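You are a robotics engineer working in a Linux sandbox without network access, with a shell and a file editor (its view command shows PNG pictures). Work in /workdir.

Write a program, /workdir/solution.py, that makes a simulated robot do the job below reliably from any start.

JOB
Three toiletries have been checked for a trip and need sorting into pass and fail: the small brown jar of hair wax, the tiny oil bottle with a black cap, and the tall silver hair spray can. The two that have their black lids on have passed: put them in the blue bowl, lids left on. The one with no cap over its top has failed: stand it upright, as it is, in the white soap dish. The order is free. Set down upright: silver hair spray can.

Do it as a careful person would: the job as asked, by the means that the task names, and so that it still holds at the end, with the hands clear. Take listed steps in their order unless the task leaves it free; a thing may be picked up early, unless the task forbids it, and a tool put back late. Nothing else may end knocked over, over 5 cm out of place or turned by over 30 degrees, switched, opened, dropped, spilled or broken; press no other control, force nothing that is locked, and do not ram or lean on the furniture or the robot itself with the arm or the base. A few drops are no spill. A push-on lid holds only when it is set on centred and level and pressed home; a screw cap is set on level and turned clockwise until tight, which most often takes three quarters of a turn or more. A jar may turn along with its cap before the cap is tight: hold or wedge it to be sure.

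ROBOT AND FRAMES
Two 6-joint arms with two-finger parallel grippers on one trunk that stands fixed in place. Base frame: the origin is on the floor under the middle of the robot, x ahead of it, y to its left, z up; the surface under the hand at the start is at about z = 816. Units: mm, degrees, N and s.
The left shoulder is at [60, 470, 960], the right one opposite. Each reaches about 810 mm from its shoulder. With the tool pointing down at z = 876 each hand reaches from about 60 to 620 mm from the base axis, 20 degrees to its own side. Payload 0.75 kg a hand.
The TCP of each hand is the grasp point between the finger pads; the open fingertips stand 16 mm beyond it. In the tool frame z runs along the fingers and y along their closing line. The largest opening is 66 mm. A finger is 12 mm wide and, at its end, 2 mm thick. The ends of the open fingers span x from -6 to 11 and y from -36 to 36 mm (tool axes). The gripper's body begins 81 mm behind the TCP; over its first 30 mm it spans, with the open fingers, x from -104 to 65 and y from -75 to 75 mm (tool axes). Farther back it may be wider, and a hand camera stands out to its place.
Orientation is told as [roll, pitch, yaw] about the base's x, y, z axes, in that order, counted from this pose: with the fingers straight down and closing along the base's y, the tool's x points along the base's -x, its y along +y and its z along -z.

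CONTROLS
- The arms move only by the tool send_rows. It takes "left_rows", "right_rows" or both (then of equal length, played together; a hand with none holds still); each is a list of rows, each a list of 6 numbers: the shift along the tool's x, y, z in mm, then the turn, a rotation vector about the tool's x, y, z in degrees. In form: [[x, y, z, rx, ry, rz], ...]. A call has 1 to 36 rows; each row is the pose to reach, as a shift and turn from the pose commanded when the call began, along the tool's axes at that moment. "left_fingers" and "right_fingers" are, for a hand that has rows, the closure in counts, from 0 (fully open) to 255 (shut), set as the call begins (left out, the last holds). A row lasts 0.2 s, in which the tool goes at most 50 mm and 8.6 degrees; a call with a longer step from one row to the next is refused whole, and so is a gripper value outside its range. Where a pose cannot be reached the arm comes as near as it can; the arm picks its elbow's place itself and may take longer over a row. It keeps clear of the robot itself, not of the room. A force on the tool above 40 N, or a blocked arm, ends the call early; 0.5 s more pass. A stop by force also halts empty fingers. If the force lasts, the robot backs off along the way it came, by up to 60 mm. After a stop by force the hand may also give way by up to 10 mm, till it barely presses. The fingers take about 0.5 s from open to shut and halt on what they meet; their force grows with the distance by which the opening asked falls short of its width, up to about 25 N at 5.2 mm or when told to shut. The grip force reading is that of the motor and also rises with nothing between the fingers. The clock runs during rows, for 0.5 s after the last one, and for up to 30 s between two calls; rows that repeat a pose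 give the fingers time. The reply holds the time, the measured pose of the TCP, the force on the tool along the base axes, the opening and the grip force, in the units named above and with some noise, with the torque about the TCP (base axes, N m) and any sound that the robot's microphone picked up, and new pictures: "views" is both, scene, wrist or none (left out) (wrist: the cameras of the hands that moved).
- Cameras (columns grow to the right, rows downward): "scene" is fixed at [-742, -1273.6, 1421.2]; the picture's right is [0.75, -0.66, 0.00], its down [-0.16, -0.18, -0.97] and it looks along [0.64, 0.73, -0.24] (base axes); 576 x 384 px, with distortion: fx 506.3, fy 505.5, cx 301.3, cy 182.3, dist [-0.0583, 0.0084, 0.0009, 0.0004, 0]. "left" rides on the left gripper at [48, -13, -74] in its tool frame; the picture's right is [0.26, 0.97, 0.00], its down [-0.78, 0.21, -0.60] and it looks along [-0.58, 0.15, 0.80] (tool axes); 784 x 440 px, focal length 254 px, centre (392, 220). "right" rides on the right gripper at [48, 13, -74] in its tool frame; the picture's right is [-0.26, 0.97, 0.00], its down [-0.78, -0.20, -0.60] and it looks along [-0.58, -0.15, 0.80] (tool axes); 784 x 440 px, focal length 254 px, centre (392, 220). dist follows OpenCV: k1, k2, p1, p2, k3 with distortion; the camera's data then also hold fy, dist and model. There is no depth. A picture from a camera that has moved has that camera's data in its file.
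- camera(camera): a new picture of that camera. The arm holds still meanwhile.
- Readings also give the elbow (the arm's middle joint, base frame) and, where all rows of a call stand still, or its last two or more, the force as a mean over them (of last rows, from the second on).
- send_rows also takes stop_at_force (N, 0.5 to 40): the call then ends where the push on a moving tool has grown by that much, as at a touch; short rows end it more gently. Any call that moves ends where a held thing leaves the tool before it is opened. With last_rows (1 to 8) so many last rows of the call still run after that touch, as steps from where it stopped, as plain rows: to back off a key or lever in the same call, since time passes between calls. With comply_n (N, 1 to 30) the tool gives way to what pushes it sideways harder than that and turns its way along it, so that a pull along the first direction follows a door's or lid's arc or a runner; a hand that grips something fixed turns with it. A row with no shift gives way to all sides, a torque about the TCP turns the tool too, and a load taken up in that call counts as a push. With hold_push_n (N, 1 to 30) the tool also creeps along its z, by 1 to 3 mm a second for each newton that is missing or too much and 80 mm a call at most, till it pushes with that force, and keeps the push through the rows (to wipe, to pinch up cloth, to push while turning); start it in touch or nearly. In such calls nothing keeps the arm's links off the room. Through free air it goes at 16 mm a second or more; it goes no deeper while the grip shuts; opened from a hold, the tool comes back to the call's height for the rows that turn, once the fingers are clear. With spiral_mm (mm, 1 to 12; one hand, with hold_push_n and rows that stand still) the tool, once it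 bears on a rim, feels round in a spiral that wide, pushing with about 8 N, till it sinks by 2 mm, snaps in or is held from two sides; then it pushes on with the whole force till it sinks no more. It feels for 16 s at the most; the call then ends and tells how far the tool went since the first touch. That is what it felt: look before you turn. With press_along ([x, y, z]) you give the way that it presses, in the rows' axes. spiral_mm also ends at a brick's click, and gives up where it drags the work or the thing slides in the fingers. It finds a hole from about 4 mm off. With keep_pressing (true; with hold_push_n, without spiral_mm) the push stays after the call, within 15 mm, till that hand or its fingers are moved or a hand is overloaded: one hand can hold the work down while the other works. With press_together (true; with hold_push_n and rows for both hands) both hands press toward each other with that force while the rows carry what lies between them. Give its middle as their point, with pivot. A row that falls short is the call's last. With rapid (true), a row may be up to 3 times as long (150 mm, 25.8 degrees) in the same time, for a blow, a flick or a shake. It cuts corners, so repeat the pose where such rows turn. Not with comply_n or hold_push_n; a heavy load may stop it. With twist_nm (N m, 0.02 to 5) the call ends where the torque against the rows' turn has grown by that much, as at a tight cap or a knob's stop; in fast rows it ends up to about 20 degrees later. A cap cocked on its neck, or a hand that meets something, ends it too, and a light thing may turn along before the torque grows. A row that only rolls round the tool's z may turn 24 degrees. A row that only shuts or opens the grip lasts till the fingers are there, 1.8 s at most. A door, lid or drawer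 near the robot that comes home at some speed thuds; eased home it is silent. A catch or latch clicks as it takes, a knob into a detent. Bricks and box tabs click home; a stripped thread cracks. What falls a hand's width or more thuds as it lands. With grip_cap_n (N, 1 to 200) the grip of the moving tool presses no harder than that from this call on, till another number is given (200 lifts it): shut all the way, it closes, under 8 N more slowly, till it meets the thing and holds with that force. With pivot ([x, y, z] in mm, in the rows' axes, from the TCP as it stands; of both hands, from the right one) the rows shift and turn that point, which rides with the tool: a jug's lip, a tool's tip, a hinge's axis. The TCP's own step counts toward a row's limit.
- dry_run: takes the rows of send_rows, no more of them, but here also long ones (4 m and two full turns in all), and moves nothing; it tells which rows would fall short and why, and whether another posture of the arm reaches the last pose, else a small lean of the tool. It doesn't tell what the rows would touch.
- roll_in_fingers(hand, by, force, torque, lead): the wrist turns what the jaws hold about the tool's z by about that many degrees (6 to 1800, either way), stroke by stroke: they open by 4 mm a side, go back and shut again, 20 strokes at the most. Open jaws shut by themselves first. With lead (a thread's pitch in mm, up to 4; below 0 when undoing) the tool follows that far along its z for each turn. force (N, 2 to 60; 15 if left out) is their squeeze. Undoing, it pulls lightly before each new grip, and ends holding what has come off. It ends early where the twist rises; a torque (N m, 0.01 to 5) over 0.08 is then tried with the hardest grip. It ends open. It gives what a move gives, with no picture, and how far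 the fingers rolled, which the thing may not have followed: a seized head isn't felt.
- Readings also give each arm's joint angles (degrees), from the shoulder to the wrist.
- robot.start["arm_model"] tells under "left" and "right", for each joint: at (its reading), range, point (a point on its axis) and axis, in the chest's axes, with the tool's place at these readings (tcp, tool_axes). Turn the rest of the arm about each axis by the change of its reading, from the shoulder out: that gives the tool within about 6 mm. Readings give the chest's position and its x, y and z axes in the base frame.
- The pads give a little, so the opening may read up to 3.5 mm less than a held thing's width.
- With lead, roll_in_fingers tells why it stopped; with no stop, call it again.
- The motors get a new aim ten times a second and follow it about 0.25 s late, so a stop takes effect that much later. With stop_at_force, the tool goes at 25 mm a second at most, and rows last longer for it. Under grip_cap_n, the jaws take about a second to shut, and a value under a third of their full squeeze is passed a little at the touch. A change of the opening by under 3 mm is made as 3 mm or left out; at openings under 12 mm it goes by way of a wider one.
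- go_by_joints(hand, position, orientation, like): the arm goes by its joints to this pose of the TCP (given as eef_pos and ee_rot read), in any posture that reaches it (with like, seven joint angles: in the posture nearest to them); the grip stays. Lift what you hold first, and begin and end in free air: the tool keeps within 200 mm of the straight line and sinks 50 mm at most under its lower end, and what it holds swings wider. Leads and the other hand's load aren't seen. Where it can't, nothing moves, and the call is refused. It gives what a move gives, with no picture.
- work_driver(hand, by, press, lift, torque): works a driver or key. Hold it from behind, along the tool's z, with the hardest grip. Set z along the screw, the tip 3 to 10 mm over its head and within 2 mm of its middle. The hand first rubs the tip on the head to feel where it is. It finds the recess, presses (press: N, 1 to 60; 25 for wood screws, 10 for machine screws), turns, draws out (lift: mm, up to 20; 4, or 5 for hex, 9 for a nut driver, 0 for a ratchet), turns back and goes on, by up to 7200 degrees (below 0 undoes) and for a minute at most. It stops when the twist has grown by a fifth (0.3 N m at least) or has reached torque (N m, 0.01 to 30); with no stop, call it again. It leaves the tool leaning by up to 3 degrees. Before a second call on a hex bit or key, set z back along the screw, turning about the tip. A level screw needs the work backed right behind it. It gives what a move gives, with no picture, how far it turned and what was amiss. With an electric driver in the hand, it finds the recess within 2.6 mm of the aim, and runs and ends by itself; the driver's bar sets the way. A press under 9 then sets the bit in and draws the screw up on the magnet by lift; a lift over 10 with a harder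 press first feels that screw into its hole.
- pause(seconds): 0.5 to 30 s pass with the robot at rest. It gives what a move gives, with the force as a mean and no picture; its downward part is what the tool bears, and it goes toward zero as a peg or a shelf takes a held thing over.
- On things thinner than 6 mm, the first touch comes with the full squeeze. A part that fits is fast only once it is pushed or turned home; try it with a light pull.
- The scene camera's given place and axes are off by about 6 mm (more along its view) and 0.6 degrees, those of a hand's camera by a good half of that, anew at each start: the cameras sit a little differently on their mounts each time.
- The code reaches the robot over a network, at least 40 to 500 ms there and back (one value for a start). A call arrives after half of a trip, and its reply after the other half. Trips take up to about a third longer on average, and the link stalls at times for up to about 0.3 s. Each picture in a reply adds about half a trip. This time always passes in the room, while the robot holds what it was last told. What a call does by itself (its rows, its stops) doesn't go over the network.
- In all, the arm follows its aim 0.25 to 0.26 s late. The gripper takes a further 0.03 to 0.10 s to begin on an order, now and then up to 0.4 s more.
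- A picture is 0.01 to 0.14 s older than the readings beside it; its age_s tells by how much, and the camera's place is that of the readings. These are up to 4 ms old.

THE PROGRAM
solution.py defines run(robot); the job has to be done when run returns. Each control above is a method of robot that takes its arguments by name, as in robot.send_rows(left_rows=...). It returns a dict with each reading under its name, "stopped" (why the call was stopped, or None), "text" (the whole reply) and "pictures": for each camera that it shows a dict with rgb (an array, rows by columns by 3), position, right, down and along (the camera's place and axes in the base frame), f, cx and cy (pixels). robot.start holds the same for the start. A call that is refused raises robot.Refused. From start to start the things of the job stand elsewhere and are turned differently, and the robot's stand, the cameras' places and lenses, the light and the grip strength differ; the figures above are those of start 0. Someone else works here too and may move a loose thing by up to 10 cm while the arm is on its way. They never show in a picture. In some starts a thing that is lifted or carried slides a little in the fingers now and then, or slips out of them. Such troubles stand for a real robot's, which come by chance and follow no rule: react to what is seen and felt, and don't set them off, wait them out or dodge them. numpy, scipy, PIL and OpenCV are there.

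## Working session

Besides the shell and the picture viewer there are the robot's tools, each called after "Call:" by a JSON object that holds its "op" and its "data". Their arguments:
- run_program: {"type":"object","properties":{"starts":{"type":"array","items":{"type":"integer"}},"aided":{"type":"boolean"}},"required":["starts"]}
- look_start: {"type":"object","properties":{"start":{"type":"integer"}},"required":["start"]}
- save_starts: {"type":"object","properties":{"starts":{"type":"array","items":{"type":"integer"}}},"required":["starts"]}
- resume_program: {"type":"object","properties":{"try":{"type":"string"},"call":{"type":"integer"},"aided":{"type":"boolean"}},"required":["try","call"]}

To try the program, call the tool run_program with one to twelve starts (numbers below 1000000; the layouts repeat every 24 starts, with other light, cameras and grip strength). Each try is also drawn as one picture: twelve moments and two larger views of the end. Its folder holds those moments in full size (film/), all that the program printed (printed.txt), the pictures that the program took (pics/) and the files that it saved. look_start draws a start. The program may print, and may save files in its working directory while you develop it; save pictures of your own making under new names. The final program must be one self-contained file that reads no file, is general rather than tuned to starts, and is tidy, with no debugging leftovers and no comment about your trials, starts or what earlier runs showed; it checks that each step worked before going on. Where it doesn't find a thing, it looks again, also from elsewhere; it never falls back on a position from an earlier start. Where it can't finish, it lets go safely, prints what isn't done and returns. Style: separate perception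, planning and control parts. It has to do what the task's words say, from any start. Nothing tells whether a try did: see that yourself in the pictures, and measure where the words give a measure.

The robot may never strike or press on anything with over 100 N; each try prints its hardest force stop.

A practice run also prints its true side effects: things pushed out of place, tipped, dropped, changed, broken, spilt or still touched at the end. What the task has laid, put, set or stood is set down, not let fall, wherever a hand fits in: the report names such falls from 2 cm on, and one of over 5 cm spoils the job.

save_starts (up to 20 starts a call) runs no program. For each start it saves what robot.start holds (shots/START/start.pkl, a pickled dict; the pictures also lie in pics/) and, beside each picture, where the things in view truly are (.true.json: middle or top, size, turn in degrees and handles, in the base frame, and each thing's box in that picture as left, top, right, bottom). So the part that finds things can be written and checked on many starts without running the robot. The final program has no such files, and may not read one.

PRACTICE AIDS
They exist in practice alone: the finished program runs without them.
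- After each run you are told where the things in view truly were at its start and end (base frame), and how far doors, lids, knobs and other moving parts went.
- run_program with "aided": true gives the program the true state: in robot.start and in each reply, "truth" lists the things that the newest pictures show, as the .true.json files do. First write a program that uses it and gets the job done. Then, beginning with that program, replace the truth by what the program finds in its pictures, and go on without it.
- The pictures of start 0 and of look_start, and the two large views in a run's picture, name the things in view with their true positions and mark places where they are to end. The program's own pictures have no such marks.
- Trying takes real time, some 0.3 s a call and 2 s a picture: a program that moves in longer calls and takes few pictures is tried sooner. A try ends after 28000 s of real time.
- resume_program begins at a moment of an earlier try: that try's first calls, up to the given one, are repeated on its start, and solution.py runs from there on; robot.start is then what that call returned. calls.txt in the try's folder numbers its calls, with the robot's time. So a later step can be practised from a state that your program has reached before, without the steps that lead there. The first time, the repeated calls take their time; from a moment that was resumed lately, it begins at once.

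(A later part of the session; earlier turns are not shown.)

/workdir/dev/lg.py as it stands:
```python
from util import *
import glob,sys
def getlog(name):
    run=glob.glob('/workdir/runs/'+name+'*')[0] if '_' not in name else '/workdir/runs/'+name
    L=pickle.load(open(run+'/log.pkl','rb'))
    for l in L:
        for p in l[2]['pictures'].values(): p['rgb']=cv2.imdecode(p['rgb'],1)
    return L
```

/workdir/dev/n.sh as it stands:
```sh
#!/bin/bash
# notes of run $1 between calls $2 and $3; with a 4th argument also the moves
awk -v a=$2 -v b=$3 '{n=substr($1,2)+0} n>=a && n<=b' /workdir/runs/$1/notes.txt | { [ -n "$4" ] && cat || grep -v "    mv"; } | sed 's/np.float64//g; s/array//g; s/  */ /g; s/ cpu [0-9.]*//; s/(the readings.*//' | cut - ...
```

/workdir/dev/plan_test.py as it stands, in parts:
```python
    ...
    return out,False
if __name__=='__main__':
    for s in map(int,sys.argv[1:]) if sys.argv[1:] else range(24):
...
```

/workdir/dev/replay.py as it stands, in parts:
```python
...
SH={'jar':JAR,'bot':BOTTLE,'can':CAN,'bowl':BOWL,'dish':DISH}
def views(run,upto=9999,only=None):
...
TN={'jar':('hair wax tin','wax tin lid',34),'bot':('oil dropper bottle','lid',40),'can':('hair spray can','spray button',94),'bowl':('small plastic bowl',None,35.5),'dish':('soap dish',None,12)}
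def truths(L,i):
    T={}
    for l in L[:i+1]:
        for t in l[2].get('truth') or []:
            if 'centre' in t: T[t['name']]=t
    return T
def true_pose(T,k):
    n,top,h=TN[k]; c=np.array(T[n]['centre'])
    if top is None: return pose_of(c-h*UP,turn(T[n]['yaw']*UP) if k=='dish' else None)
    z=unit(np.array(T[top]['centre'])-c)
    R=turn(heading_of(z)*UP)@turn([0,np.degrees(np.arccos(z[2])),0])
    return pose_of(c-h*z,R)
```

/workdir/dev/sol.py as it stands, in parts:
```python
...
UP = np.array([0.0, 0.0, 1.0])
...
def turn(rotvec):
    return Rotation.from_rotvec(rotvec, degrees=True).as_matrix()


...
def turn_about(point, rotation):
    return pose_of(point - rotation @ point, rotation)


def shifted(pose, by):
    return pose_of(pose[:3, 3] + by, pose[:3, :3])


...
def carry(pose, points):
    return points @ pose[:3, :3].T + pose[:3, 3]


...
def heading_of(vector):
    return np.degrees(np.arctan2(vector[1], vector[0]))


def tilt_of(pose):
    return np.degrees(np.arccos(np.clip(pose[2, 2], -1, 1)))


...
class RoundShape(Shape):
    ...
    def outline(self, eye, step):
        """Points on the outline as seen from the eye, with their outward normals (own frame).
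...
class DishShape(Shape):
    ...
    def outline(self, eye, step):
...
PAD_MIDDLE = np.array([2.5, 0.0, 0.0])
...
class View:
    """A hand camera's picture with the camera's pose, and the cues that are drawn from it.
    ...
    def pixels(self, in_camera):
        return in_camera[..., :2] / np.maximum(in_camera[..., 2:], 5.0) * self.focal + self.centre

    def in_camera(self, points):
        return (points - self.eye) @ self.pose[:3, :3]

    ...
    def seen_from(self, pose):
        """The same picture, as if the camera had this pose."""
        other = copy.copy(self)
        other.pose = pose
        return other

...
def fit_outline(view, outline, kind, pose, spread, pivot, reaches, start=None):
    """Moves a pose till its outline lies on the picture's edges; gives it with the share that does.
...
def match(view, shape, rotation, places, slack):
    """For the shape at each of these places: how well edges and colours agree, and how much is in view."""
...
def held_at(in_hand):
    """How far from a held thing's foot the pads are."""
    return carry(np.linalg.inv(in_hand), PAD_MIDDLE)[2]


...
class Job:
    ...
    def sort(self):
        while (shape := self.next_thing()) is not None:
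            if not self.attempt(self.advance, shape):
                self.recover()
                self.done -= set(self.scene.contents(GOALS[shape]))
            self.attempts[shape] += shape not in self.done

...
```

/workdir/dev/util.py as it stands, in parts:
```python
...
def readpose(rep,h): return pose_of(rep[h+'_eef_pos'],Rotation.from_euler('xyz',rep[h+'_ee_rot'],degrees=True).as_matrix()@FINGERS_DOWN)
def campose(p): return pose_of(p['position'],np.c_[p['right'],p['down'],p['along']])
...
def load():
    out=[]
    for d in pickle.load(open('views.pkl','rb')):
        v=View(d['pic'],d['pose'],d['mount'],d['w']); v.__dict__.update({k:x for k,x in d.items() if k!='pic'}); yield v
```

View /workdir/view/a.png

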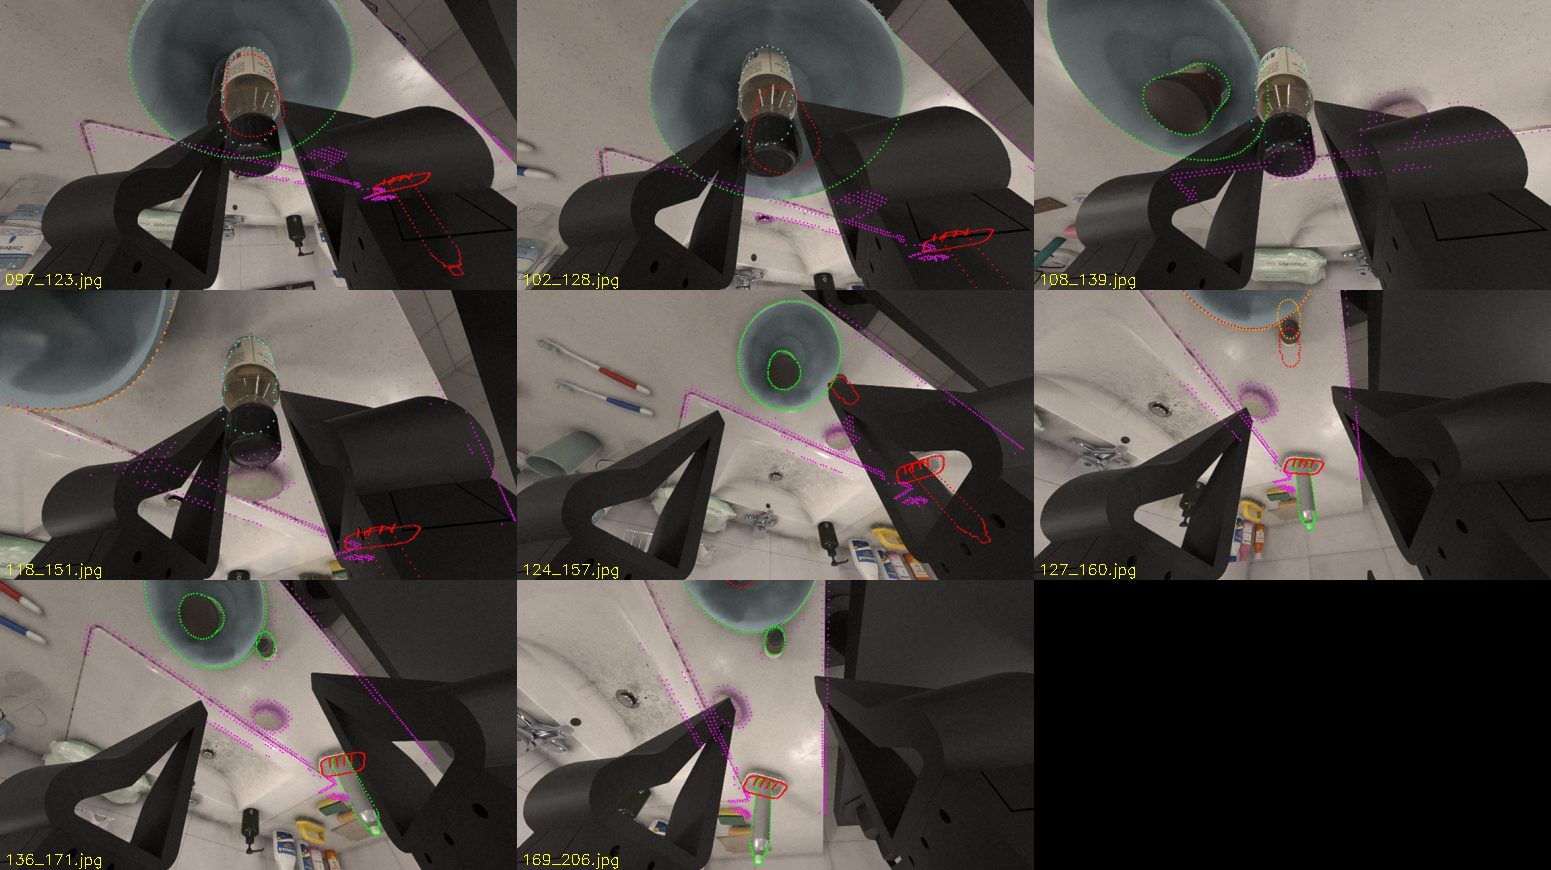

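```bash
cd /workdir/dev; cat > tp.py <<'E'
from replay import *
run,k=sys.argv[1:3]; a,b=map(int,sys.argv[3:5])
L=getlog(run); V={v['i']:v for v in pickle.load(open('/workdir/runs/'+run+'/views.pkl','rb'))}
for i in range(a,b+1):
    if i<len(L) and any(t.get('name')==TN[k][0] for t in L[i][2].get('truth') or []):
        P=true_pose(truths(L,i),k); s=''
        if i in V and k in V[i]['after']: Q=V[i]['after'][k][0]; s='| belief %s tilt %.0f hd %.0f'%(Q[:3,3].round(),tilt_of(Q),heading_of(Q[:3,2]))
        print(i,P[:3,3].round(),'tilt %.0f hd %.0f'%(tilt_of(P),heading_of(P[:3,2])),s)
E
python3 tp.py 017_start1930 bot 93 180 | head -24; cd ..;  bash dev/n.sh 017_start1930 165 185 | head -20
```

```text
93 [290.  74. 824.] tilt 2 hd 90 | belief [284.  71. 820.] tilt 1 hd 76
94 [312. -52. 883.] tilt 5 hd -162 
95 [312. -52. 883.] tilt 5 hd -162 | belief [302. -58. 899.] tilt 1 hd -157
96 [ 301. -234.  884.] tilt 5 hd -135 
97 [ 301. -234.  884.] tilt 5 hd -135 | belief [ 298. -235.  868.] tilt 14 hd -133
98 [ 300. -249.  881.] tilt 9 hd 45 
99 [ 301. -249.  874.] tilt 11 hd 51 
100 [ 301. -248.  866.] tilt 9 hd 45 
101 [ 299. -247.  859.] tilt 9 hd 45 
102 [ 299. -247.  858.] tilt 9 hd 45 | belief [ 293. -250.  841.] tilt 1 hd -65
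103 [ 300. -249.  856.] tilt 11 hd 51 
104 [ 303. -247.  854.] tilt 8 hd 53 
105 [ 303. -247.  854.] tilt 8 hd 53 | belief [ 296. -250.  840.] tilt 1 hd -149
106 [ 326. -118.  903.] tilt 12 hd 16 
107 [ 326. -118.  903.] tilt 12 hd 16 | belief [ 323. -122.  887.] tilt 2 hd 80
108 [ 326. -116.  902.] tilt 12 hd 8 | belief [ 323. -123.  887.] tilt 2 hd 72
109 [327. -95. 854.] tilt 10 hd 59 
110 [324. -94. 854.] tilt 9 hd 45 | belief [320. -99. 837.] tilt 0 hd -127
111 [324. -96. 853.] tilt 11 hd 51 | belief [321. -98. 836.] tilt 0 hd 122
112 [325. -97. 848.] tilt 10 hd 59 
113 [325. -98. 843.] tilt 10 hd 59 
114 [323. -98. 842.] tilt 11 hd 51 
115 [323. -99. 837.] tilt 11 hd 51 
116 [322. -97. 835.] tilt 11 hd 51 
[165 442s] look ['bot'] bot [308 -98 839] t90 0.63 e[ -5 -26]
[165 442s] PICK right bot h96 L0 z29
[169 480s] look ['bot'] bot [ 311 -122 813] t0 0.77 e[-6 -9]
[171 485s] look ['bot'] bot [ 308 -126 811] t0 0.77 e[ -9 -13]
[173 488s] look ['bot'] bot [ 305 -135 814] t0 0.77 e[-12 -22]
[177 495s] SETBACK the fingers did not close on the oil bottle
[177 495s] RECOVER
[179 500s] FIND bot
[181 505s] look ['bot'] bot? [ 305 -135 814] t0 0.19 e[ 3 -12]; bot~[ 210 -167] 0.37
[183 514s] look ['bot'] bot? [ 305 -135 814] t0 0.10 e[ 3 -12]; bot~[ 296 -126] 0.46
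[185 525s] look ['bot'] bot? [ 305 -135 814] t0 0.05 e[ 3 -12]; bot~[ 296 -126] 0.46
```

```bash
cd /workdir/dev; cat > hv.py <<'E'
from replay import *
run=sys.argv[1]; ids=list(map(int,sys.argv[2:])); ims=[]
for i,view,v,a,L in views(run,only=ids):
    sh=SH[a['load']]; im=np.clip(255*(view.rgb[...,::-1]/200.)**.6,0,255).astype(np.uint8); vw=view.seen_from(a['mount']); im=cv2.resize(im,None,fx=2,fy=2,interpolation=cv2.INTER_CUBIC)
    P=a['in_hand']; pts,_=sh.outline(carry(np.linalg.inv(P),vw.eye),3)
    for u in vw.pixels(vw.in_camera(carry(P,pts))): cv2.circle(im,tuple(int(x) for x in np.round(2*u+.5)),1,(255,255,0),-1)
    ims.append(im[80:800,600:1000])
cv2.imwrite('/workdir/view/a.png',np.hstack(ims))
E
python3 hv.py 017_start1930 93 95 97 108
```

```text
(no output)
```

View /workdir/view/a.png

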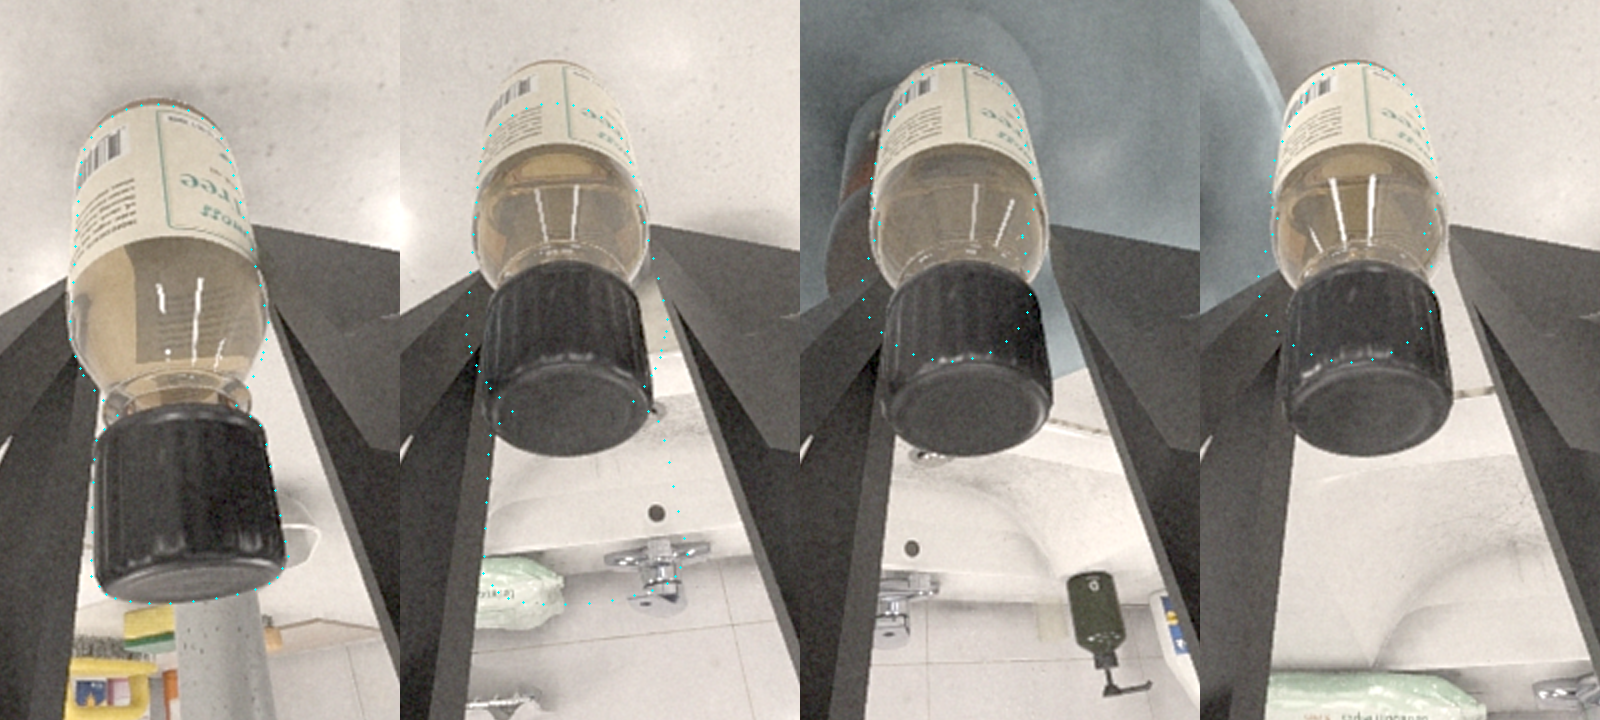

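```bash
cd /workdir/dev; cat > hset.py <<'E'
from replay import *
import glob,os
S=[]
for d in sorted(glob.glob('/workdir/runs/01[1-57]_*')):
    run=os.path.basename(d)
    try: V=pickle.load(open(d+'/views.pkl','rb'))
    except Exception: continue
    L=getlog(run); shots=[i for i,l in enumerate(L) if i and l[2]['pictures']]; prev=None; first=None
    tints={h:View(p,campose(p),np.linalg.inv(readpose(L[0][2],h))@campose(p),66).tint for h,p in L[0][2]['pictures'].items()}
    for v,i in zip(V,shots):
        h,p=next(iter(L[i][2]['pictures'].items())); a=v['arms'][h]; k=a['load']
        if not k: prev=None; continue
        names=[t.get('name') for t in L[i][2].get('truth') or []]
        if TN[k][0] not in names or TN[k][1] not in names: continue
        T=true_pose(truths(L,i),k); ih=np.linalg.inv(a['pose'])@T
        if prev!=(k,h): first=dict(ih=a['in_hand'],true=ih); prev=(k,h); n=0
        n+=1
        S.append(dict(run=run,i=i,k=k,n=n,p={**p,'rgb':cv2.imencode('.png',p['rgb'])[1]},mount=a['mount'],w=L[i][2][h+'_gripper_width'],tint=tints[h],tool=a['pose'],true=ih,est=a['in_hand'],first=first))
pickle.dump(S,open('/workdir/dev/hset.pkl','wb'))
for k in ('can','jar','bot'):
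    R=[s for s in S if s['k']==k]; sl=np.array([held_at(s['true'])-held_at(s['first']['true']) for s in R]); er=np.array([held_at(s['est'])-held_at(s['first']['ih']) for s in R])-sl
    print(k,len(R),'slid',(sl>9).sum(),'bad',[(s['run'][:3]+s['run'][9:],s['i'],int(a),int(e)) for s,a,e in zip(R,sl,er) if abs(e)>8][:30])
E
time python3 hset.py 2>&1 | tail -5 | cut -c1-1200
```

```text
can 247 slid 12 bad [('012240', 191, 6, -24), ('012240', 195, 5, -24), ('012240', 196, 5, -24), ('012240', 197, 5, -23), ('012727', 26, 0, 11), ('012727', 27, 0, 11), ('012727', 37, 0, 12), ('013736', 54, 0, 9), ('013736', 56, 0, 9), ('013736', 59, 0, 8), ('013736', 68, 0, 9), ('014112', 26, 16, 8), ('014112', 27, 17, 8), ('014112', 29, 19, 9), ('014112', 30, 19, 9), ('014112', 39, 19, 10)]
jar 238 slid 21 bad []
bot 226 slid 33 bad [('012240', 94, 34, -34), ('012240', 95, 35, -35), ('012964', 146, 34, -34), ('015729', 155, -16, 16), ('015729', 157, -17, 17), ('015729', 168, -15, 16), ('0171930', 95, 19, -19), ('0171930', 97, 19, 10), ('0171930', 102, 17, 11), ('0171930', 105, 17, 10), ('0171930', 107, 16, 11), ('0171930', 108, 17, 10), ('0171930', 110, 16, 12), ('0171930', 111, 17, 12), ('0171930', 118, 17, 12)]
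real	0m33.708s
user	0m29.899s
sys	0m1.983s
```

```bash
cd /workdir/dev; cat > ht.py <<'E'
from replay import *
import sol
S=pickle.load(open('/workdir/dev/hset.pkl','rb'))
def vw(s): return View({**s['p'],'rgb':cv2.imdecode(s['p']['rgb'],1)},s['mount'],s['mount'],s['w'],s['tint'])
def name(s): return s['run'][:3]+'_'+s['run'][9:]+':%d'%s['i']
def swing(P): return np.degrees(np.arctan2(P[0,2],-P[2,2]))
def crop(s,poses,z=1.3):
    v=vw(s); im=np.clip(255*(v.rgb[...,::-1]/220.)**.7,0,255).astype(np.uint8); im=cv2.resize(im,None,fx=z,fy=z,interpolation=cv2.INTER_CUBIC); sh=SH[s['k']]
    for P,c in zip(poses,((255,255,0),(0,0,255),(0,255,0))):
        pts,_=sh.outline(carry(np.linalg.inv(P),v.eye),2)
        for u in v.pixels(v.in_camera(carry(P,pts))):
            if abs(u).max()<3000: cv2.circle(im,tuple(int(x) for x in np.round(z*u)),1,c,-1)
    im=im[:,int(270*z):int(520*z)].copy(); cv2.putText(im,name(s),(4,14),0,.5,(0,255,255)); return im
if __name__=='__main__':
    R=[s for s in S if name(s) in sys.argv[1:]]
    cv2.imwrite('/workdir/view/a.png',np.hstack([crop(s,[s['est']]) for s in R]))
    for s in R: print(name(s),s['k'],s['n'],'w',s['w'],'est',round(held_at(s['est'])),round(swing(s['est'])),'true',round(held_at(s['true'])),round(swing(s['true'])),carry(s['true'],held_at(s['true'])*UP).round())
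E
python3 ht.py 012_240:191 012_240:195 012_727:26 014_112:26 012_240:94 015_729:155
```

```text
012_240:94 bot 2 w 22.4 est 36 -13 true 73 -12 [12. -2. -2.]
012_240:191 can 2 w 45.1 est 40 -77 true 136 101 [ 1. -5.  5.]
012_240:195 can 3 w 45.1 est 40 -79 true 135 100 [ 1. -5.  6.]
012_727:26 can 3 w 45.3 est 141 -11 true 143 -12 [ 5.  2. -1.]
014_112:26 can 2 w 45.3 est 157 -8 true 159 -9 [-5.  2.  1.]
015_729:155 bot 2 w 30.4 est 28 -99 true 23 -98 [3. 9. 4.]
```

View /workdir/view/a.png

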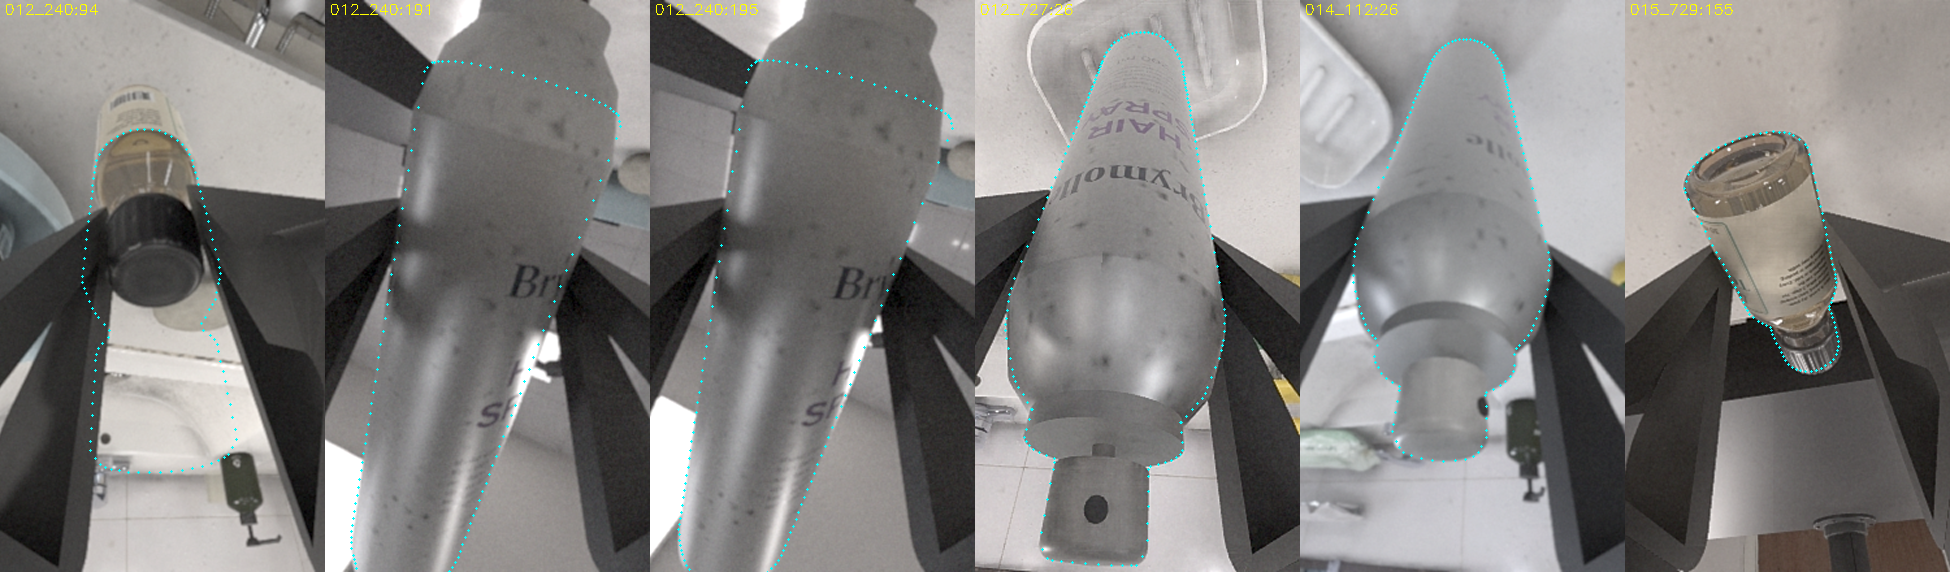

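```bash
cd /workdir/dev; cat > h2.py <<'E'
from ht import *
def cands(view,shape,in_hand,slack,keep,col):
    slides=np.array([[across,0,along] for across in range(-8,9,2) for along in np.arange(held_at(in_hand)-shape.height-8,20,2)])
    out=[]
    for sw in range(-24,25,3):
        pose=turn_about(PAD_MIDDLE,turn([0,sw,0]))@in_hand
        moves=slides@np.c_[np.cross([0,1,0],pose[:3,2]),[0,1,0],pose[:3,2]].T
        e,c,iv=match(view,shape,pose[:3,:3],pose[:3,3]+moves,slack); sc=e*np.sqrt(iv)*c**col
        out+=[(sc[j],shifted(pose,moves[j]),c[j]) for j in np.argsort(-sc)[:8]]
    out.sort(key=lambda o:-o[0]); kept=[]
    for o in out:
        if len(kept)<keep and all(abs(held_at(o[1])-held_at(k[1]))>3 or abs(swing(o[1])-swing(k[1]))>7 for k in kept): kept.append(o)
    return kept
def fitted(view,shape,pose):
    return fit_outline(view,lambda eye:shape.outline(eye,2.0),"edge",pose,(2,0.5,2,0.5,2,0.1),carry(np.linalg.inv(pose),PAD_MIDDLE),(5,3.5,2,1.5))
if __name__=='__main__':
  ims=[]
  for s in S:
    if name(s) in sys.argv[1:]:
        v=vw(s); sh=SH[s['k']]; print(name(s),'true',round(held_at(s['true'])),round(swing(s['true'])),'w',s['w'])
        P,q=fitted(v,sh,s['first']['ih']); e,c,iv=match(v,sh,P[:3,:3],P[None,:3,3],2); print('  stay %.0f %.0f q%.2f e%.2f c%.2f iv%.2f'%(held_at(P),swing(P),q,e[0],c[0],iv[0])); Ps=[]
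        for sc,P0,c0 in cands(v,sh,s['first']['ih'],4,5,0):
            P,q=fitted(v,sh,P0); e,c,iv=match(v,sh,P[:3,:3],P[None,:3,3],2); Ps.append((q,P))
            print('  %.2f (%.0f %.0f) -> %.0f %.0f x%.0f q%.2f e%.2f c%.2f iv%.2f'%(sc,held_at(P0),swing(P0),held_at(P),swing(P),carry(P,held_at(P)*UP)[0],q,e[0],c[0],iv[0]))
        ims.append(crop(s,[max(Ps,key=lambda p:p[0])[1]]))
  cv2.imwrite('/workdir/view/a.png',np.hstack(ims))
E
python3 h2.py 017_1930:95 017_1930:97 012_240:94 012_964:146 015_729:97
```

```text
012_240:94 true 73 -12 w 22.4
  stay 36 -13 q0.64 e0.59 c0.25 iv0.53
  0.76 (70 3) -> 70 4 x4 q0.59 e0.83 c1.00 iv0.64
  0.75 (64 6) -> 63 7 x8 q0.51 e0.75 c1.00 iv0.66
  0.74 (76 -15) -> 75 -15 x-3 q0.71 e0.80 c0.84 iv0.67
  0.73 (74 3) -> 73 2 x1 q0.57 e0.75 c1.00 iv0.62
  0.73 (70 -9) -> 70 -11 x3 q0.54 e0.79 c0.82 iv0.68
012_964:146 true 75 -13 w 22.3
  stay 39 -13 q0.59 e0.61 c0.31 iv0.61
  0.85 (76 -12) -> 74 -13 x7 q0.72 e0.89 c0.70 iv0.73
  0.83 (86 -9) -> 84 -8 x11 q0.68 e0.73 c0.66 iv0.84
  0.83 (72 -9) -> 71 -11 x10 q0.74 e0.90 c0.68 iv0.77
  0.83 (90 -6) -> 89 -6 x13 q0.68 e0.74 c1.00 iv0.89
  0.83 (84 3) -> 83 3 x10 q0.40 e0.79 c1.00 iv0.74
015_729:97 true 62 -11 w 26.2
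  stay 40 -18 q0.43 e0.38 c0.33 iv0.65
  0.85 (64 -9) -> 65 -11 x9 q0.79 e0.89 c0.95 iv0.78
  0.84 (68 -15) -> 66 -13 x6 q0.79 e0.90 c0.94 iv0.77
  0.82 (72 -12) -> 71 -13 x3 q0.52 e0.82 c0.95 iv0.80
  0.80 (60 -6) -> 61 -7 x12 q0.65 e0.80 c0.93 iv0.77
  0.79 (80 -6) -> 80 -5 x12 q0.51 e0.66 c0.83 iv0.90
017_1930:95 true 53 -12 w 30.1
  stay 37 -16 q0.55 e0.52 c0.34 iv0.68
  0.82 (68 -6) -> 66 -6 x13 q0.57 e0.70 c0.76 iv0.88
  0.82 (60 -18) -> 58 -16 x6 q0.67 e0.84 c0.89 iv0.78
  0.81 (56 -12) -> 56 -13 x9 q0.78 e0.88 c0.88 iv0.76
  0.80 (74 -6) -> 73 -6 x12 q0.53 e0.65 c0.76 iv0.90
  0.79 (78 -9) -> 78 -10 x6 q0.52 e0.61 c0.78 iv0.91
017_1930:97 true 53 -12 w 30.1
  stay 38 -18 q0.56 e0.54 c0.24 iv0.71
  0.88 (64 -6) -> 63 -5 x14 q0.66 e0.78 c1.00 iv0.83
  0.87 (68 -3) -> 66 -2 x16 q0.62 e0.77 c1.00 iv0.89
  0.87 (56 -12) -> 55 -12 x10 q0.81 e0.99 c0.83 iv0.77
  0.87 (60 -18) -> 59 -16 x6 q0.70 e0.92 c0.86 iv0.78
  0.86 (52 -9) -> 53 -10 x12 q0.73 e0.98 c0.84 iv0.75
```

View /workdir/view/a.png

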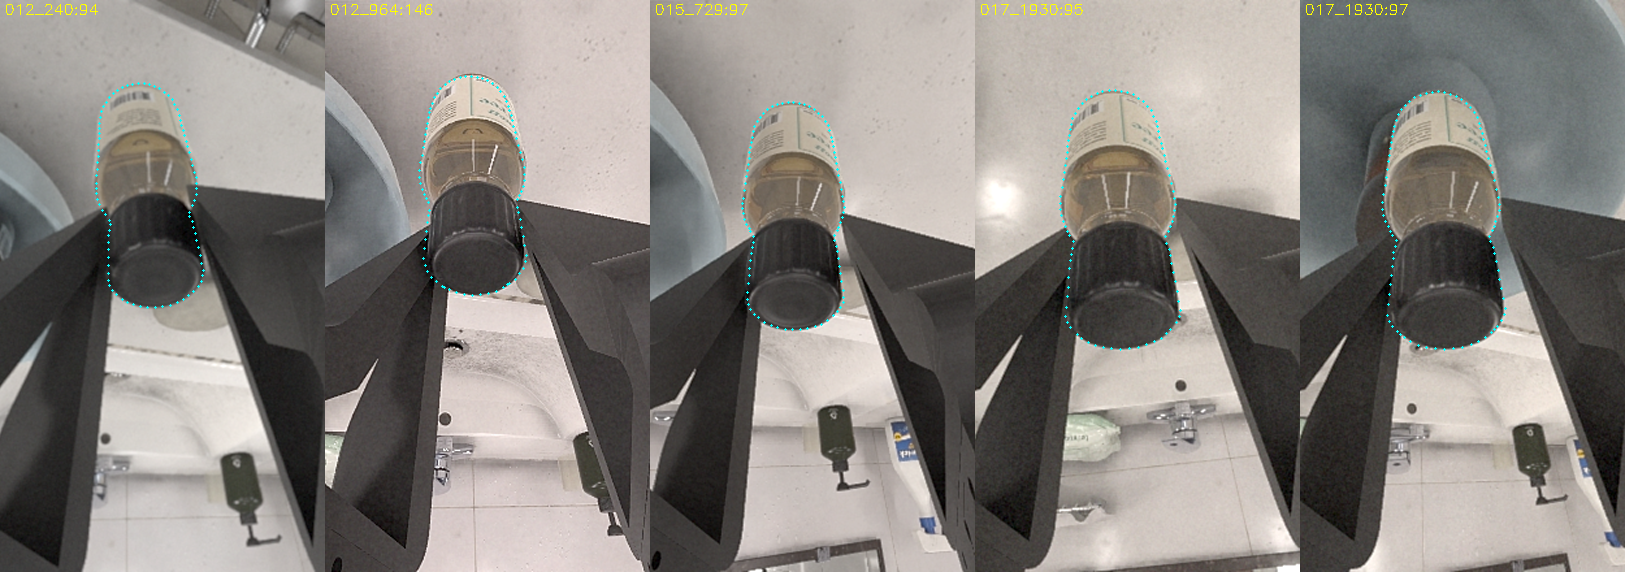

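```bash
cd /workdir; ls; ls dev src; wc -l src/*.py; cat src/35_scene.py
```

```text
dev
pics
runs
shots
solution.py
src
start0
tools_truth.py
view
dev:
a1.py
a10.py
a11.py
a2.py
a3.py
a4.py
a5.py
a6.py
a7.py
a8.py
a9.py
bl.py
build.py
bw.py
bw2.py
calls.py
cam.py
clut.py
cover.py
cover2.py
ed.py
exp1.py
exp2.py
exp3.py
exp_base.py
fb.py
ff.py
ff2.py
h2.py
hset.pkl
hset.py
ht.py
hv.py
jumps.py
lg.py
lk.py
lo.py
logwrap.py
ly.py
mock.py
mock3.py
mont.py
n.sh
plan_fall.py
plan_test.py
replay.py
sabot.py
show.py
slides.py
sol.py
src_v1
src_v2
src_v3
src_v4
src_v5
tp.py
tr.py
util.py
views.pkl
wb.py
zc.py

src:
10_geometry.py
15_linkage.py
20_shapes.py
30_perception.py
35_scene.py
40_planning.py
50_control.py
60_job.py
  103 src/10_geometry.py
   58 src/15_linkage.py
  213 src/20_shapes.py
  371 src/30_perception.py
  291 src/35_scene.py
  321 src/40_planning.py
  146 src/50_control.py
  299 src/60_job.py
 1802 total


@dataclass
class Shot:
    """A hand camera's picture, with the tool's pose as read and the fingers' opening."""
    picture: dict
    reading: np.ndarray
    opening: float


class Calibration:
    """How an arm's readings differ from the truth, as learnt from its pictures."""

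    PRIOR = np.diag(np.square([1.2, 1.0, 1.0, 3.0, 1.8, 2.2]))
    DRIFT = np.diag(np.square([0.05, 0.1, 0.1, 0.25, 0.25, 0.25]))

    def __init__(self, linkage, shot):
        self.linkage = linkage
        self.offsets, self.covariance, self.shift = np.zeros(6), self.PRIOR, np.zeros(3)
        axes = np.column_stack([shot.picture[axis] for axis in ("right", "down", "along")])
        self.mount = np.linalg.inv(shot.reading) @ pose_of(shot.picture["position"], axes)
        self.first_view = View(shot.picture, shot.reading @ self.mount, self.mount, shot.opening)

    def true(self, reading):
        return shifted(self.linkage.pose(self.linkage.angles(reading) + self.offsets), self.shift)

    def angles_for(self, tool):
        """The joint angles that are read when the tool truly has this pose."""
        return self.linkage.angles(shifted(tool, -self.shift)) - self.offsets

    def view(self, shot):
        return View(shot.picture, self.true(shot.reading) @ self.mount, self.mount, shot.opening, self.first_view.tint)

    def begin(self, shots):
        """Finds the camera's mount from the open fingers, and the joints' offsets from the room's lines."""
        mounts = [measure_mount(self.view(shot), self.mount) for shot in shots]
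        places = [mount[:3, 3] for mount in mounts if mount is not None]
        if places:
            self.mount = pose_of(np.median(places, axis=0), self.mount[:3, :3])
        planes, weights = map(np.concatenate, zip(*(straight_lines(self.view(shot)) for shot in shots)))
        axes = self.linkage.axes(self.linkage.angles(shots[-1].reading))
        spread = axes @ self.covariance @ axes.T
        self.offsets = self.covariance @ axes.T @ np.linalg.solve(spread, vote_attitude(planes, weights, spread, 12))
        for shot in shots:
            self.learn(shot, self.view(shot))

    def learn(self, shot, view):
        """A Kalman step on the joints' offsets. Gives the camera's pose after it."""
        covariance = self.covariance + self.DRIFT
        axes = self.linkage.axes(self.linkage.angles(shot.reading) + self.offsets)
        spread = axes @ covariance @ axes.T
        change, information = measure_attitude(view, spread)
        self.offsets = self.offsets + covariance @ axes.T @ np.linalg.solve(spread, change)
        gain = covariance @ axes.T @ information @ np.linalg.inv(np.eye(3) + spread @ information)
        self.covariance = covariance - gain @ axes @ covariance
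        return self.true(shot.reading) @ self.mount


WORK_MIDDLE, WORK_SPAN = np.array([390.0, 40.0, COUNTER_Z]), (230, 460, 0)
COUNTER_CELLS = grid(WORK_MIDDLE, (170, 460, 0), 10.0)
CLUTTER_HEIGHT = 35.0
FAINT, SURE = 0.33, 0.55


def tilted(tilts, step):
    return [turn(heading * UP) @ turn([0, tilt, 0]) for tilt in tilts for heading in range(0, 360, step)]


def find_bowl(view):
    """Each point on the border of the blue votes for the middle of a rim that passes through it."""
    slopes = np.dstack(np.gradient(blurred(view.colours["blue"], 2.5))[::-1])[::2, ::2]
    row, column = np.nonzero(view.free[::2, ::2] & (np.linalg.norm(slopes, axis=2) > 0.08))
    pixels, along = 2.0 * np.c_[column, row], unit(slopes[row, column])[:, ::-1] * [1, -1]
    a, b = (view.on_level(pixels + way * along, COUNTER_Z + BOWL.height) for way in (-1, 1))
    votes = (a + b) / 2 + BOWL.radius * np.cross(unit(b - a), UP) - BOWL.height * UP
    votes = votes[np.all(np.abs(votes - WORK_MIDDLE)[:, :2] < WORK_SPAN[:2], axis=1)]
    if len(votes) < 20:
        return []
    backers = max(spatial.KDTree(votes).query_ball_point(votes[::5], 10), key=len)
    pose, share = fit_outline(view, lambda eye: BOWL.outline(eye, 3.0), "blue", pose_of(votes[backers].mean(axis=0)),
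                              (20, 20, 5, 0.3, 0.3, 0.3), BOWL.height * UP, (12, 6, 3, 2, 1.5))
    in_view = view.shows(carry(pose, BOWL.outline(carry(np.linalg.inv(pose), view.eye), 3.0)[0])).mean()
    return [Sighting(pose, share, in_view, ramp(share, 0.0, 0.7))]


def find_standing(view, shape):
    if shape is BOWL:
        return find_bowl(view)
    return search(view, shape, WORK_MIDDLE + shape.height / 2 * UP, WORK_SPAN, [turn(yaw * UP) for yaw in shape.yaws],
                  step=4.0, keep=5, spread=(20, 20, 10, 0.3, 0.3, 5))


def find_lying(view, shape, pose, span, headings, expected=False):
    """A fine search around a lying pose. The can's sides fade into its shadow, so less is asked of its outline."""
    rotations = [turn((heading + yaw) * UP) @ pose[:3, :3] for heading in headings for yaw in range(-10, 11, 2)]
    sightings = search(view, shape, shape.middle(pose), (span, span, 6), rotations,
                       step=3.0, keep=3, spread=(6, 6, 4, 2, 2, 2), expected=expected)
    for sighting in sightings if shape is CAN else []:
        sighting.quality, sighting.worth = 1.15 * sighting.quality, 1.15 * sighting.worth
    return sightings


def find_fallen(view, shape):
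    """Only a near view of a whole thing proves which way round it lies."""
    places = guesses(view, shape, WORK_MIDDLE + shape.radius * UP, WORK_SPAN, tilted([90], 10),
                     step=6.0, keep=3, spacing=0.4 * shape.height)
    sightings = [sighting for pose in places
                 for sighting in find_lying(view, shape, pose, 0.3 * shape.height, (0, 180))]
    for sighting in sightings:
        if sighting.in_view < 0.85 or np.linalg.norm(shape.middle(sighting.pose) - view.eye) > 430:
            sighting.worth = min(0.8 * sighting.worth, SURE - 0.05)
    return sightings


def find_tumbled(view, shape, bowl):
    return search(view, shape, bowl[:3, 3] + 42 * UP, (56, 56, 16), tilted(range(20, 121, 20), 20),
                  step=4.0, keep=5, spread=(10, 10, 8, 10, 10, 10))


def find_near(view, shape, pose, askew):
    """Looks for the shape close to this pose; askew tells whether it may have tilted."""
    if shape is BOWL:
        return [sighting for sighting in find_bowl(view) if apart(sighting.pose, pose) < 30]
    if lies(pose) and not askew:
        sightings = find_lying(view, shape, pose, 24, (0,), expected=True)
        for sighting in sightings:
            if sighting.in_view < 0.85 and shape is CAN:
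                sighting.pose = shifted(sighting.pose, (pose - sighting.pose)[:3, 3] @ pose[:3, 2] * pose[:3, 2])
        return sightings
    yaws, tilt = (-6, 0, 6) if shape is DISH or lies(pose) else (0,), 6 if askew else 0.3
    return search(view, shape, shape.middle(pose), (24, 24, 6), [turn(yaw * UP) @ pose[:3, :3] for yaw in yaws],
                  step=3.0, keep=2, spread=(15, 15, 4, tilt, tilt, 5), expected=True)


def held_at(in_hand):
    """How far from a held thing's foot the pads are."""
    return carry(np.linalg.inv(in_hand), PAD_MIDDLE)[2]


def find_held(view, shape, in_hand, mount):
    """A held thing's pose in the tool frame: it may have slid between the pads, or swung about their closing line."""
    view = view.seen_from(mount)

    def fitted(pose):
        return fit_outline(view, lambda eye: shape.outline(eye, 2.0), "edge", pose, (2, 0.5, 2, 0.5, 2, 0.1),
                           carry(np.linalg.inv(pose), PAD_MIDDLE), (5, 3.5, 2, 1.5))

    slides = np.array([[across, 0, along] for across in range(-8, 9, 2)
                       for along in np.arange(held_at(in_hand) - shape.height - 8, 20, 2)])
    best, score = in_hand, 0.0
    for swing in range(-24, 25, 3):
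        pose = turn_about(PAD_MIDDLE, turn([0, swing, 0])) @ in_hand
        moves = slides @ np.c_[np.cross([0, 1, 0], pose[:3, 2]), [0, 1, 0], pose[:3, 2]].T
        edges, _, in_view = match(view, shape, pose[:3, :3], pose[:3, 3] + moves, 4)
        scores = edges * np.sqrt(in_view)
        if scores.max() > score:
            best, score = shifted(pose, moves[scores.argmax()]), scores.max()
    (stayed, stayed_share), (moved, moved_share) = fitted(in_hand), fitted(best)
    if moved_share > max(1.25 * stayed_share, 0.4):
        return moved
    return stayed if stayed_share > 0.4 else in_hand


class Scene:
    """Where the things were last, how far that is trusted, where else they may be, and what else is on the counter."""

    def __init__(self):
        self.poses, self.hints = {}, {shape: [] for shape in SHAPES}
        self.trust = dict.fromkeys(SHAPES, 0.0)
        self._rough = np.full(len(COUNTER_CELLS), 0.5)
        self._clutter = spatial.KDTree(np.zeros((0, 2)))

    def note(self, shape, pose, trust):
        self.poses[shape], self.trust[shape], self.hints[shape] = pose, trust, []

    def doubt(self, shape):
        self.trust[shape] *= 0.5

    def sure(self, shape):
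        return self.trust[shape] >= SURE

    def in_goal(self, shape):
        goal = GOALS.get(shape)
        return goal in self.poses and self.sure(shape) and goal.holds(self.poses[goal], shape, self.poses[shape])

    def contents(self, support):
        return [shape for shape, goal in GOALS.items() if goal is support and self.in_goal(shape)]

    def solid(self, shape, grown=0.0):
        return shape.solid(self.poses[shape], grown)

    def gaps(self, points, but):
        """For each thing but these, its least distance from the points."""
        return {shape: shape.wall_distance(carry(np.linalg.inv(pose), points)).min()
                for shape, pose in self.poses.items() if shape not in but and self.trust[shape] > FAINT / 2}

    def room(self, points, but):
        return min(self.gaps(points, but).values(), default=np.inf)

    def clutter_gaps(self, points):
        """From each point to the nearest unknown thing on the counter, as seen from above."""
        return self._clutter.query(points[:, :2], distance_upper_bound=120)[0]

    def heights(self, points):
        """Of each point above the counter, or above an unknown thing that may lie there."""
        return points[:, 2] - COUNTER_Z - CLUTTER_HEIGHT * (self.clutter_gaps(points) < 18)

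    def offset_of(self, views):
        """The shift that brings what an arm's views show onto the counter, and onto what is known already."""
        heights, misses = [], []
        for view in views:
            for shape in SHAPES:
                for sighting in find_standing(view, shape)[:1]:
                    if sighting.worth >= SURE and sighting.in_view > 0.6:
                        heights.append(COUNTER_Z - sighting.pose[2, 3])
                        if self.sure(shape) and apart(self.poses[shape], sighting.pose) < 70:
                            misses.append((self.poses[shape] - sighting.pose)[:2, 3])
        return np.r_[np.median(misses or [[0, 0]], axis=0), np.median(heights or [0])]

    def update(self, view, shapes, wanted=(), fallen=False):
        """Takes in a view; gives those of the shapes that it shows. What is in its goal and not seen goes with that."""
        before, placed = dict(self.poses), [shape for shape in GOALS if self.in_goal(shape)]
        seen = [shape for shape in shapes if self._follow(self._unhidden(view, shape), shape, shape in wanted, fallen)]
        for shape in placed:
            if self.poses[shape] is before[shape]:
                self.poses[shape] = shifted(before[shape], (self.poses[GOALS[shape]] - before[GOALS[shape]])[:3, 3])
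        self._map_counter(view)
        return seen

    def _map_counter(self, view):
        known = [shape for shape in self.poses if self.sure(shape)]
        view = view.without([self.solid(shape, 14) for shape in known])
        row, column, shown = view.cells(view.in_camera(COUNTER_CELLS[:, None] + grid(np.zeros(3), (4, 4, 0), 2.0)))
        slope = np.hypot(*np.gradient(blurred(view.tones[..., 0], 2.0)))[row, column]
        judged = shown.all(axis=1) & (np.linalg.norm(COUNTER_CELLS - view.eye, axis=1) < 520)
        self._rough[judged] = (self._rough + ((slope > 0.016).mean(axis=1) > 0.2))[judged] / 2
        for shape in known:
            self._rough[shape.distance(carry(np.linalg.inv(self.poses[shape]), COUNTER_CELLS + 10 * UP)) < 14] = 0
        self._clutter = spatial.KDTree(COUNTER_CELLS[self._rough > 0.65, :2])

    def _unhidden(self, view, shape):
        def far(other):
            return np.linalg.norm(other.middle(self.poses[other]) - view.eye)

        limit = far(shape) if shape in GOALS and shape in self.poses else np.inf
        return view.without([self.solid(other) for other in GOALS
                             if other is not shape and self.sure(other) and far(other) < limit])

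    def _follow(self, view, shape, wanted, fallen):
        """Looks for the shape where it was last and, if it is missed there, all over the view."""
        if shape in self.poses and self._confirm(view, shape, wanted):
            return True
        if self.sure(shape) and not wanted and shape not in (CAN, BOWL):
            return False
        found = find_standing(view, shape)
        if fallen and wanted and shape in GOALS and not any(sighting.worth > 0.75 for sighting in found):
            found += find_fallen(view, shape)
            if GOALS[shape] is BOWL and self.sure(BOWL):
                found += find_tumbled(view, shape, self.poses[BOWL])
        found = [sighting for sighting in found if sighting.worth > FAINT and not self._taken(shape, sighting.pose)]
        found.sort(key=lambda sighting: -sighting.worth)
        if found and found[0].worth >= SURE + 0.05 * self.sure(shape):
            self.note(shape, found[0].pose, found[0].worth)
            return True
        self.hints[shape] += found[:2]
        return False

    def _confirm(self, view, shape, wanted):
        """Whether the thing is where it was last. Only a good view of it corrects its pose."""
        pose, placed = self.poses[shape], self.in_goal(shape)
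        if not lies(pose):
            pose = shape.rested(pose, *((GOALS[shape], self.poses[GOALS[shape]][:3, 3]) if placed else ()))
        in_view = match(view, shape, pose[:3, :3], pose[None, :3, 3], 1)[2][0]
        sight = view.eye - shape.middle(pose)
        clarity = ramp(in_view, 0.4, 0.9) * ramp(np.linalg.norm(sight), 520, 380)
        if not wanted and clarity == 0 or lies(pose) and not self.sure(shape):
            return False
        for sighting in find_near(view, shape, pose, askew=wanted and placed)[:1]:
            if sighting.quality > (0.4 if self.sure(shape) else SURE) and sighting.worth > 0.25:
                good = wanted or not self.sure(shape) or (unit(sight)[2] > 0.7 and in_view > 0.7)
                self.note(shape, sighting.pose if good else self.poses[shape], max(sighting.worth, self.trust[shape]))
                return True
        if wanted or not (placed and GOALS[shape] is BOWL):
            self.trust[shape] *= 1 - 0.5 * clarity
        return False

    def _taken(self, shape, pose):
        """Whether another thing surely is where the shape would be."""
        middle, least = shape.middle(pose)[None], min(shape.radius, 25) - 8
        return any(other.distance(carry(np.linalg.inv(self.poses[other]), middle))[0] < least
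                   for other in GOALS if other is not shape and GOALS[other] is not shape and self.sure(other))
```

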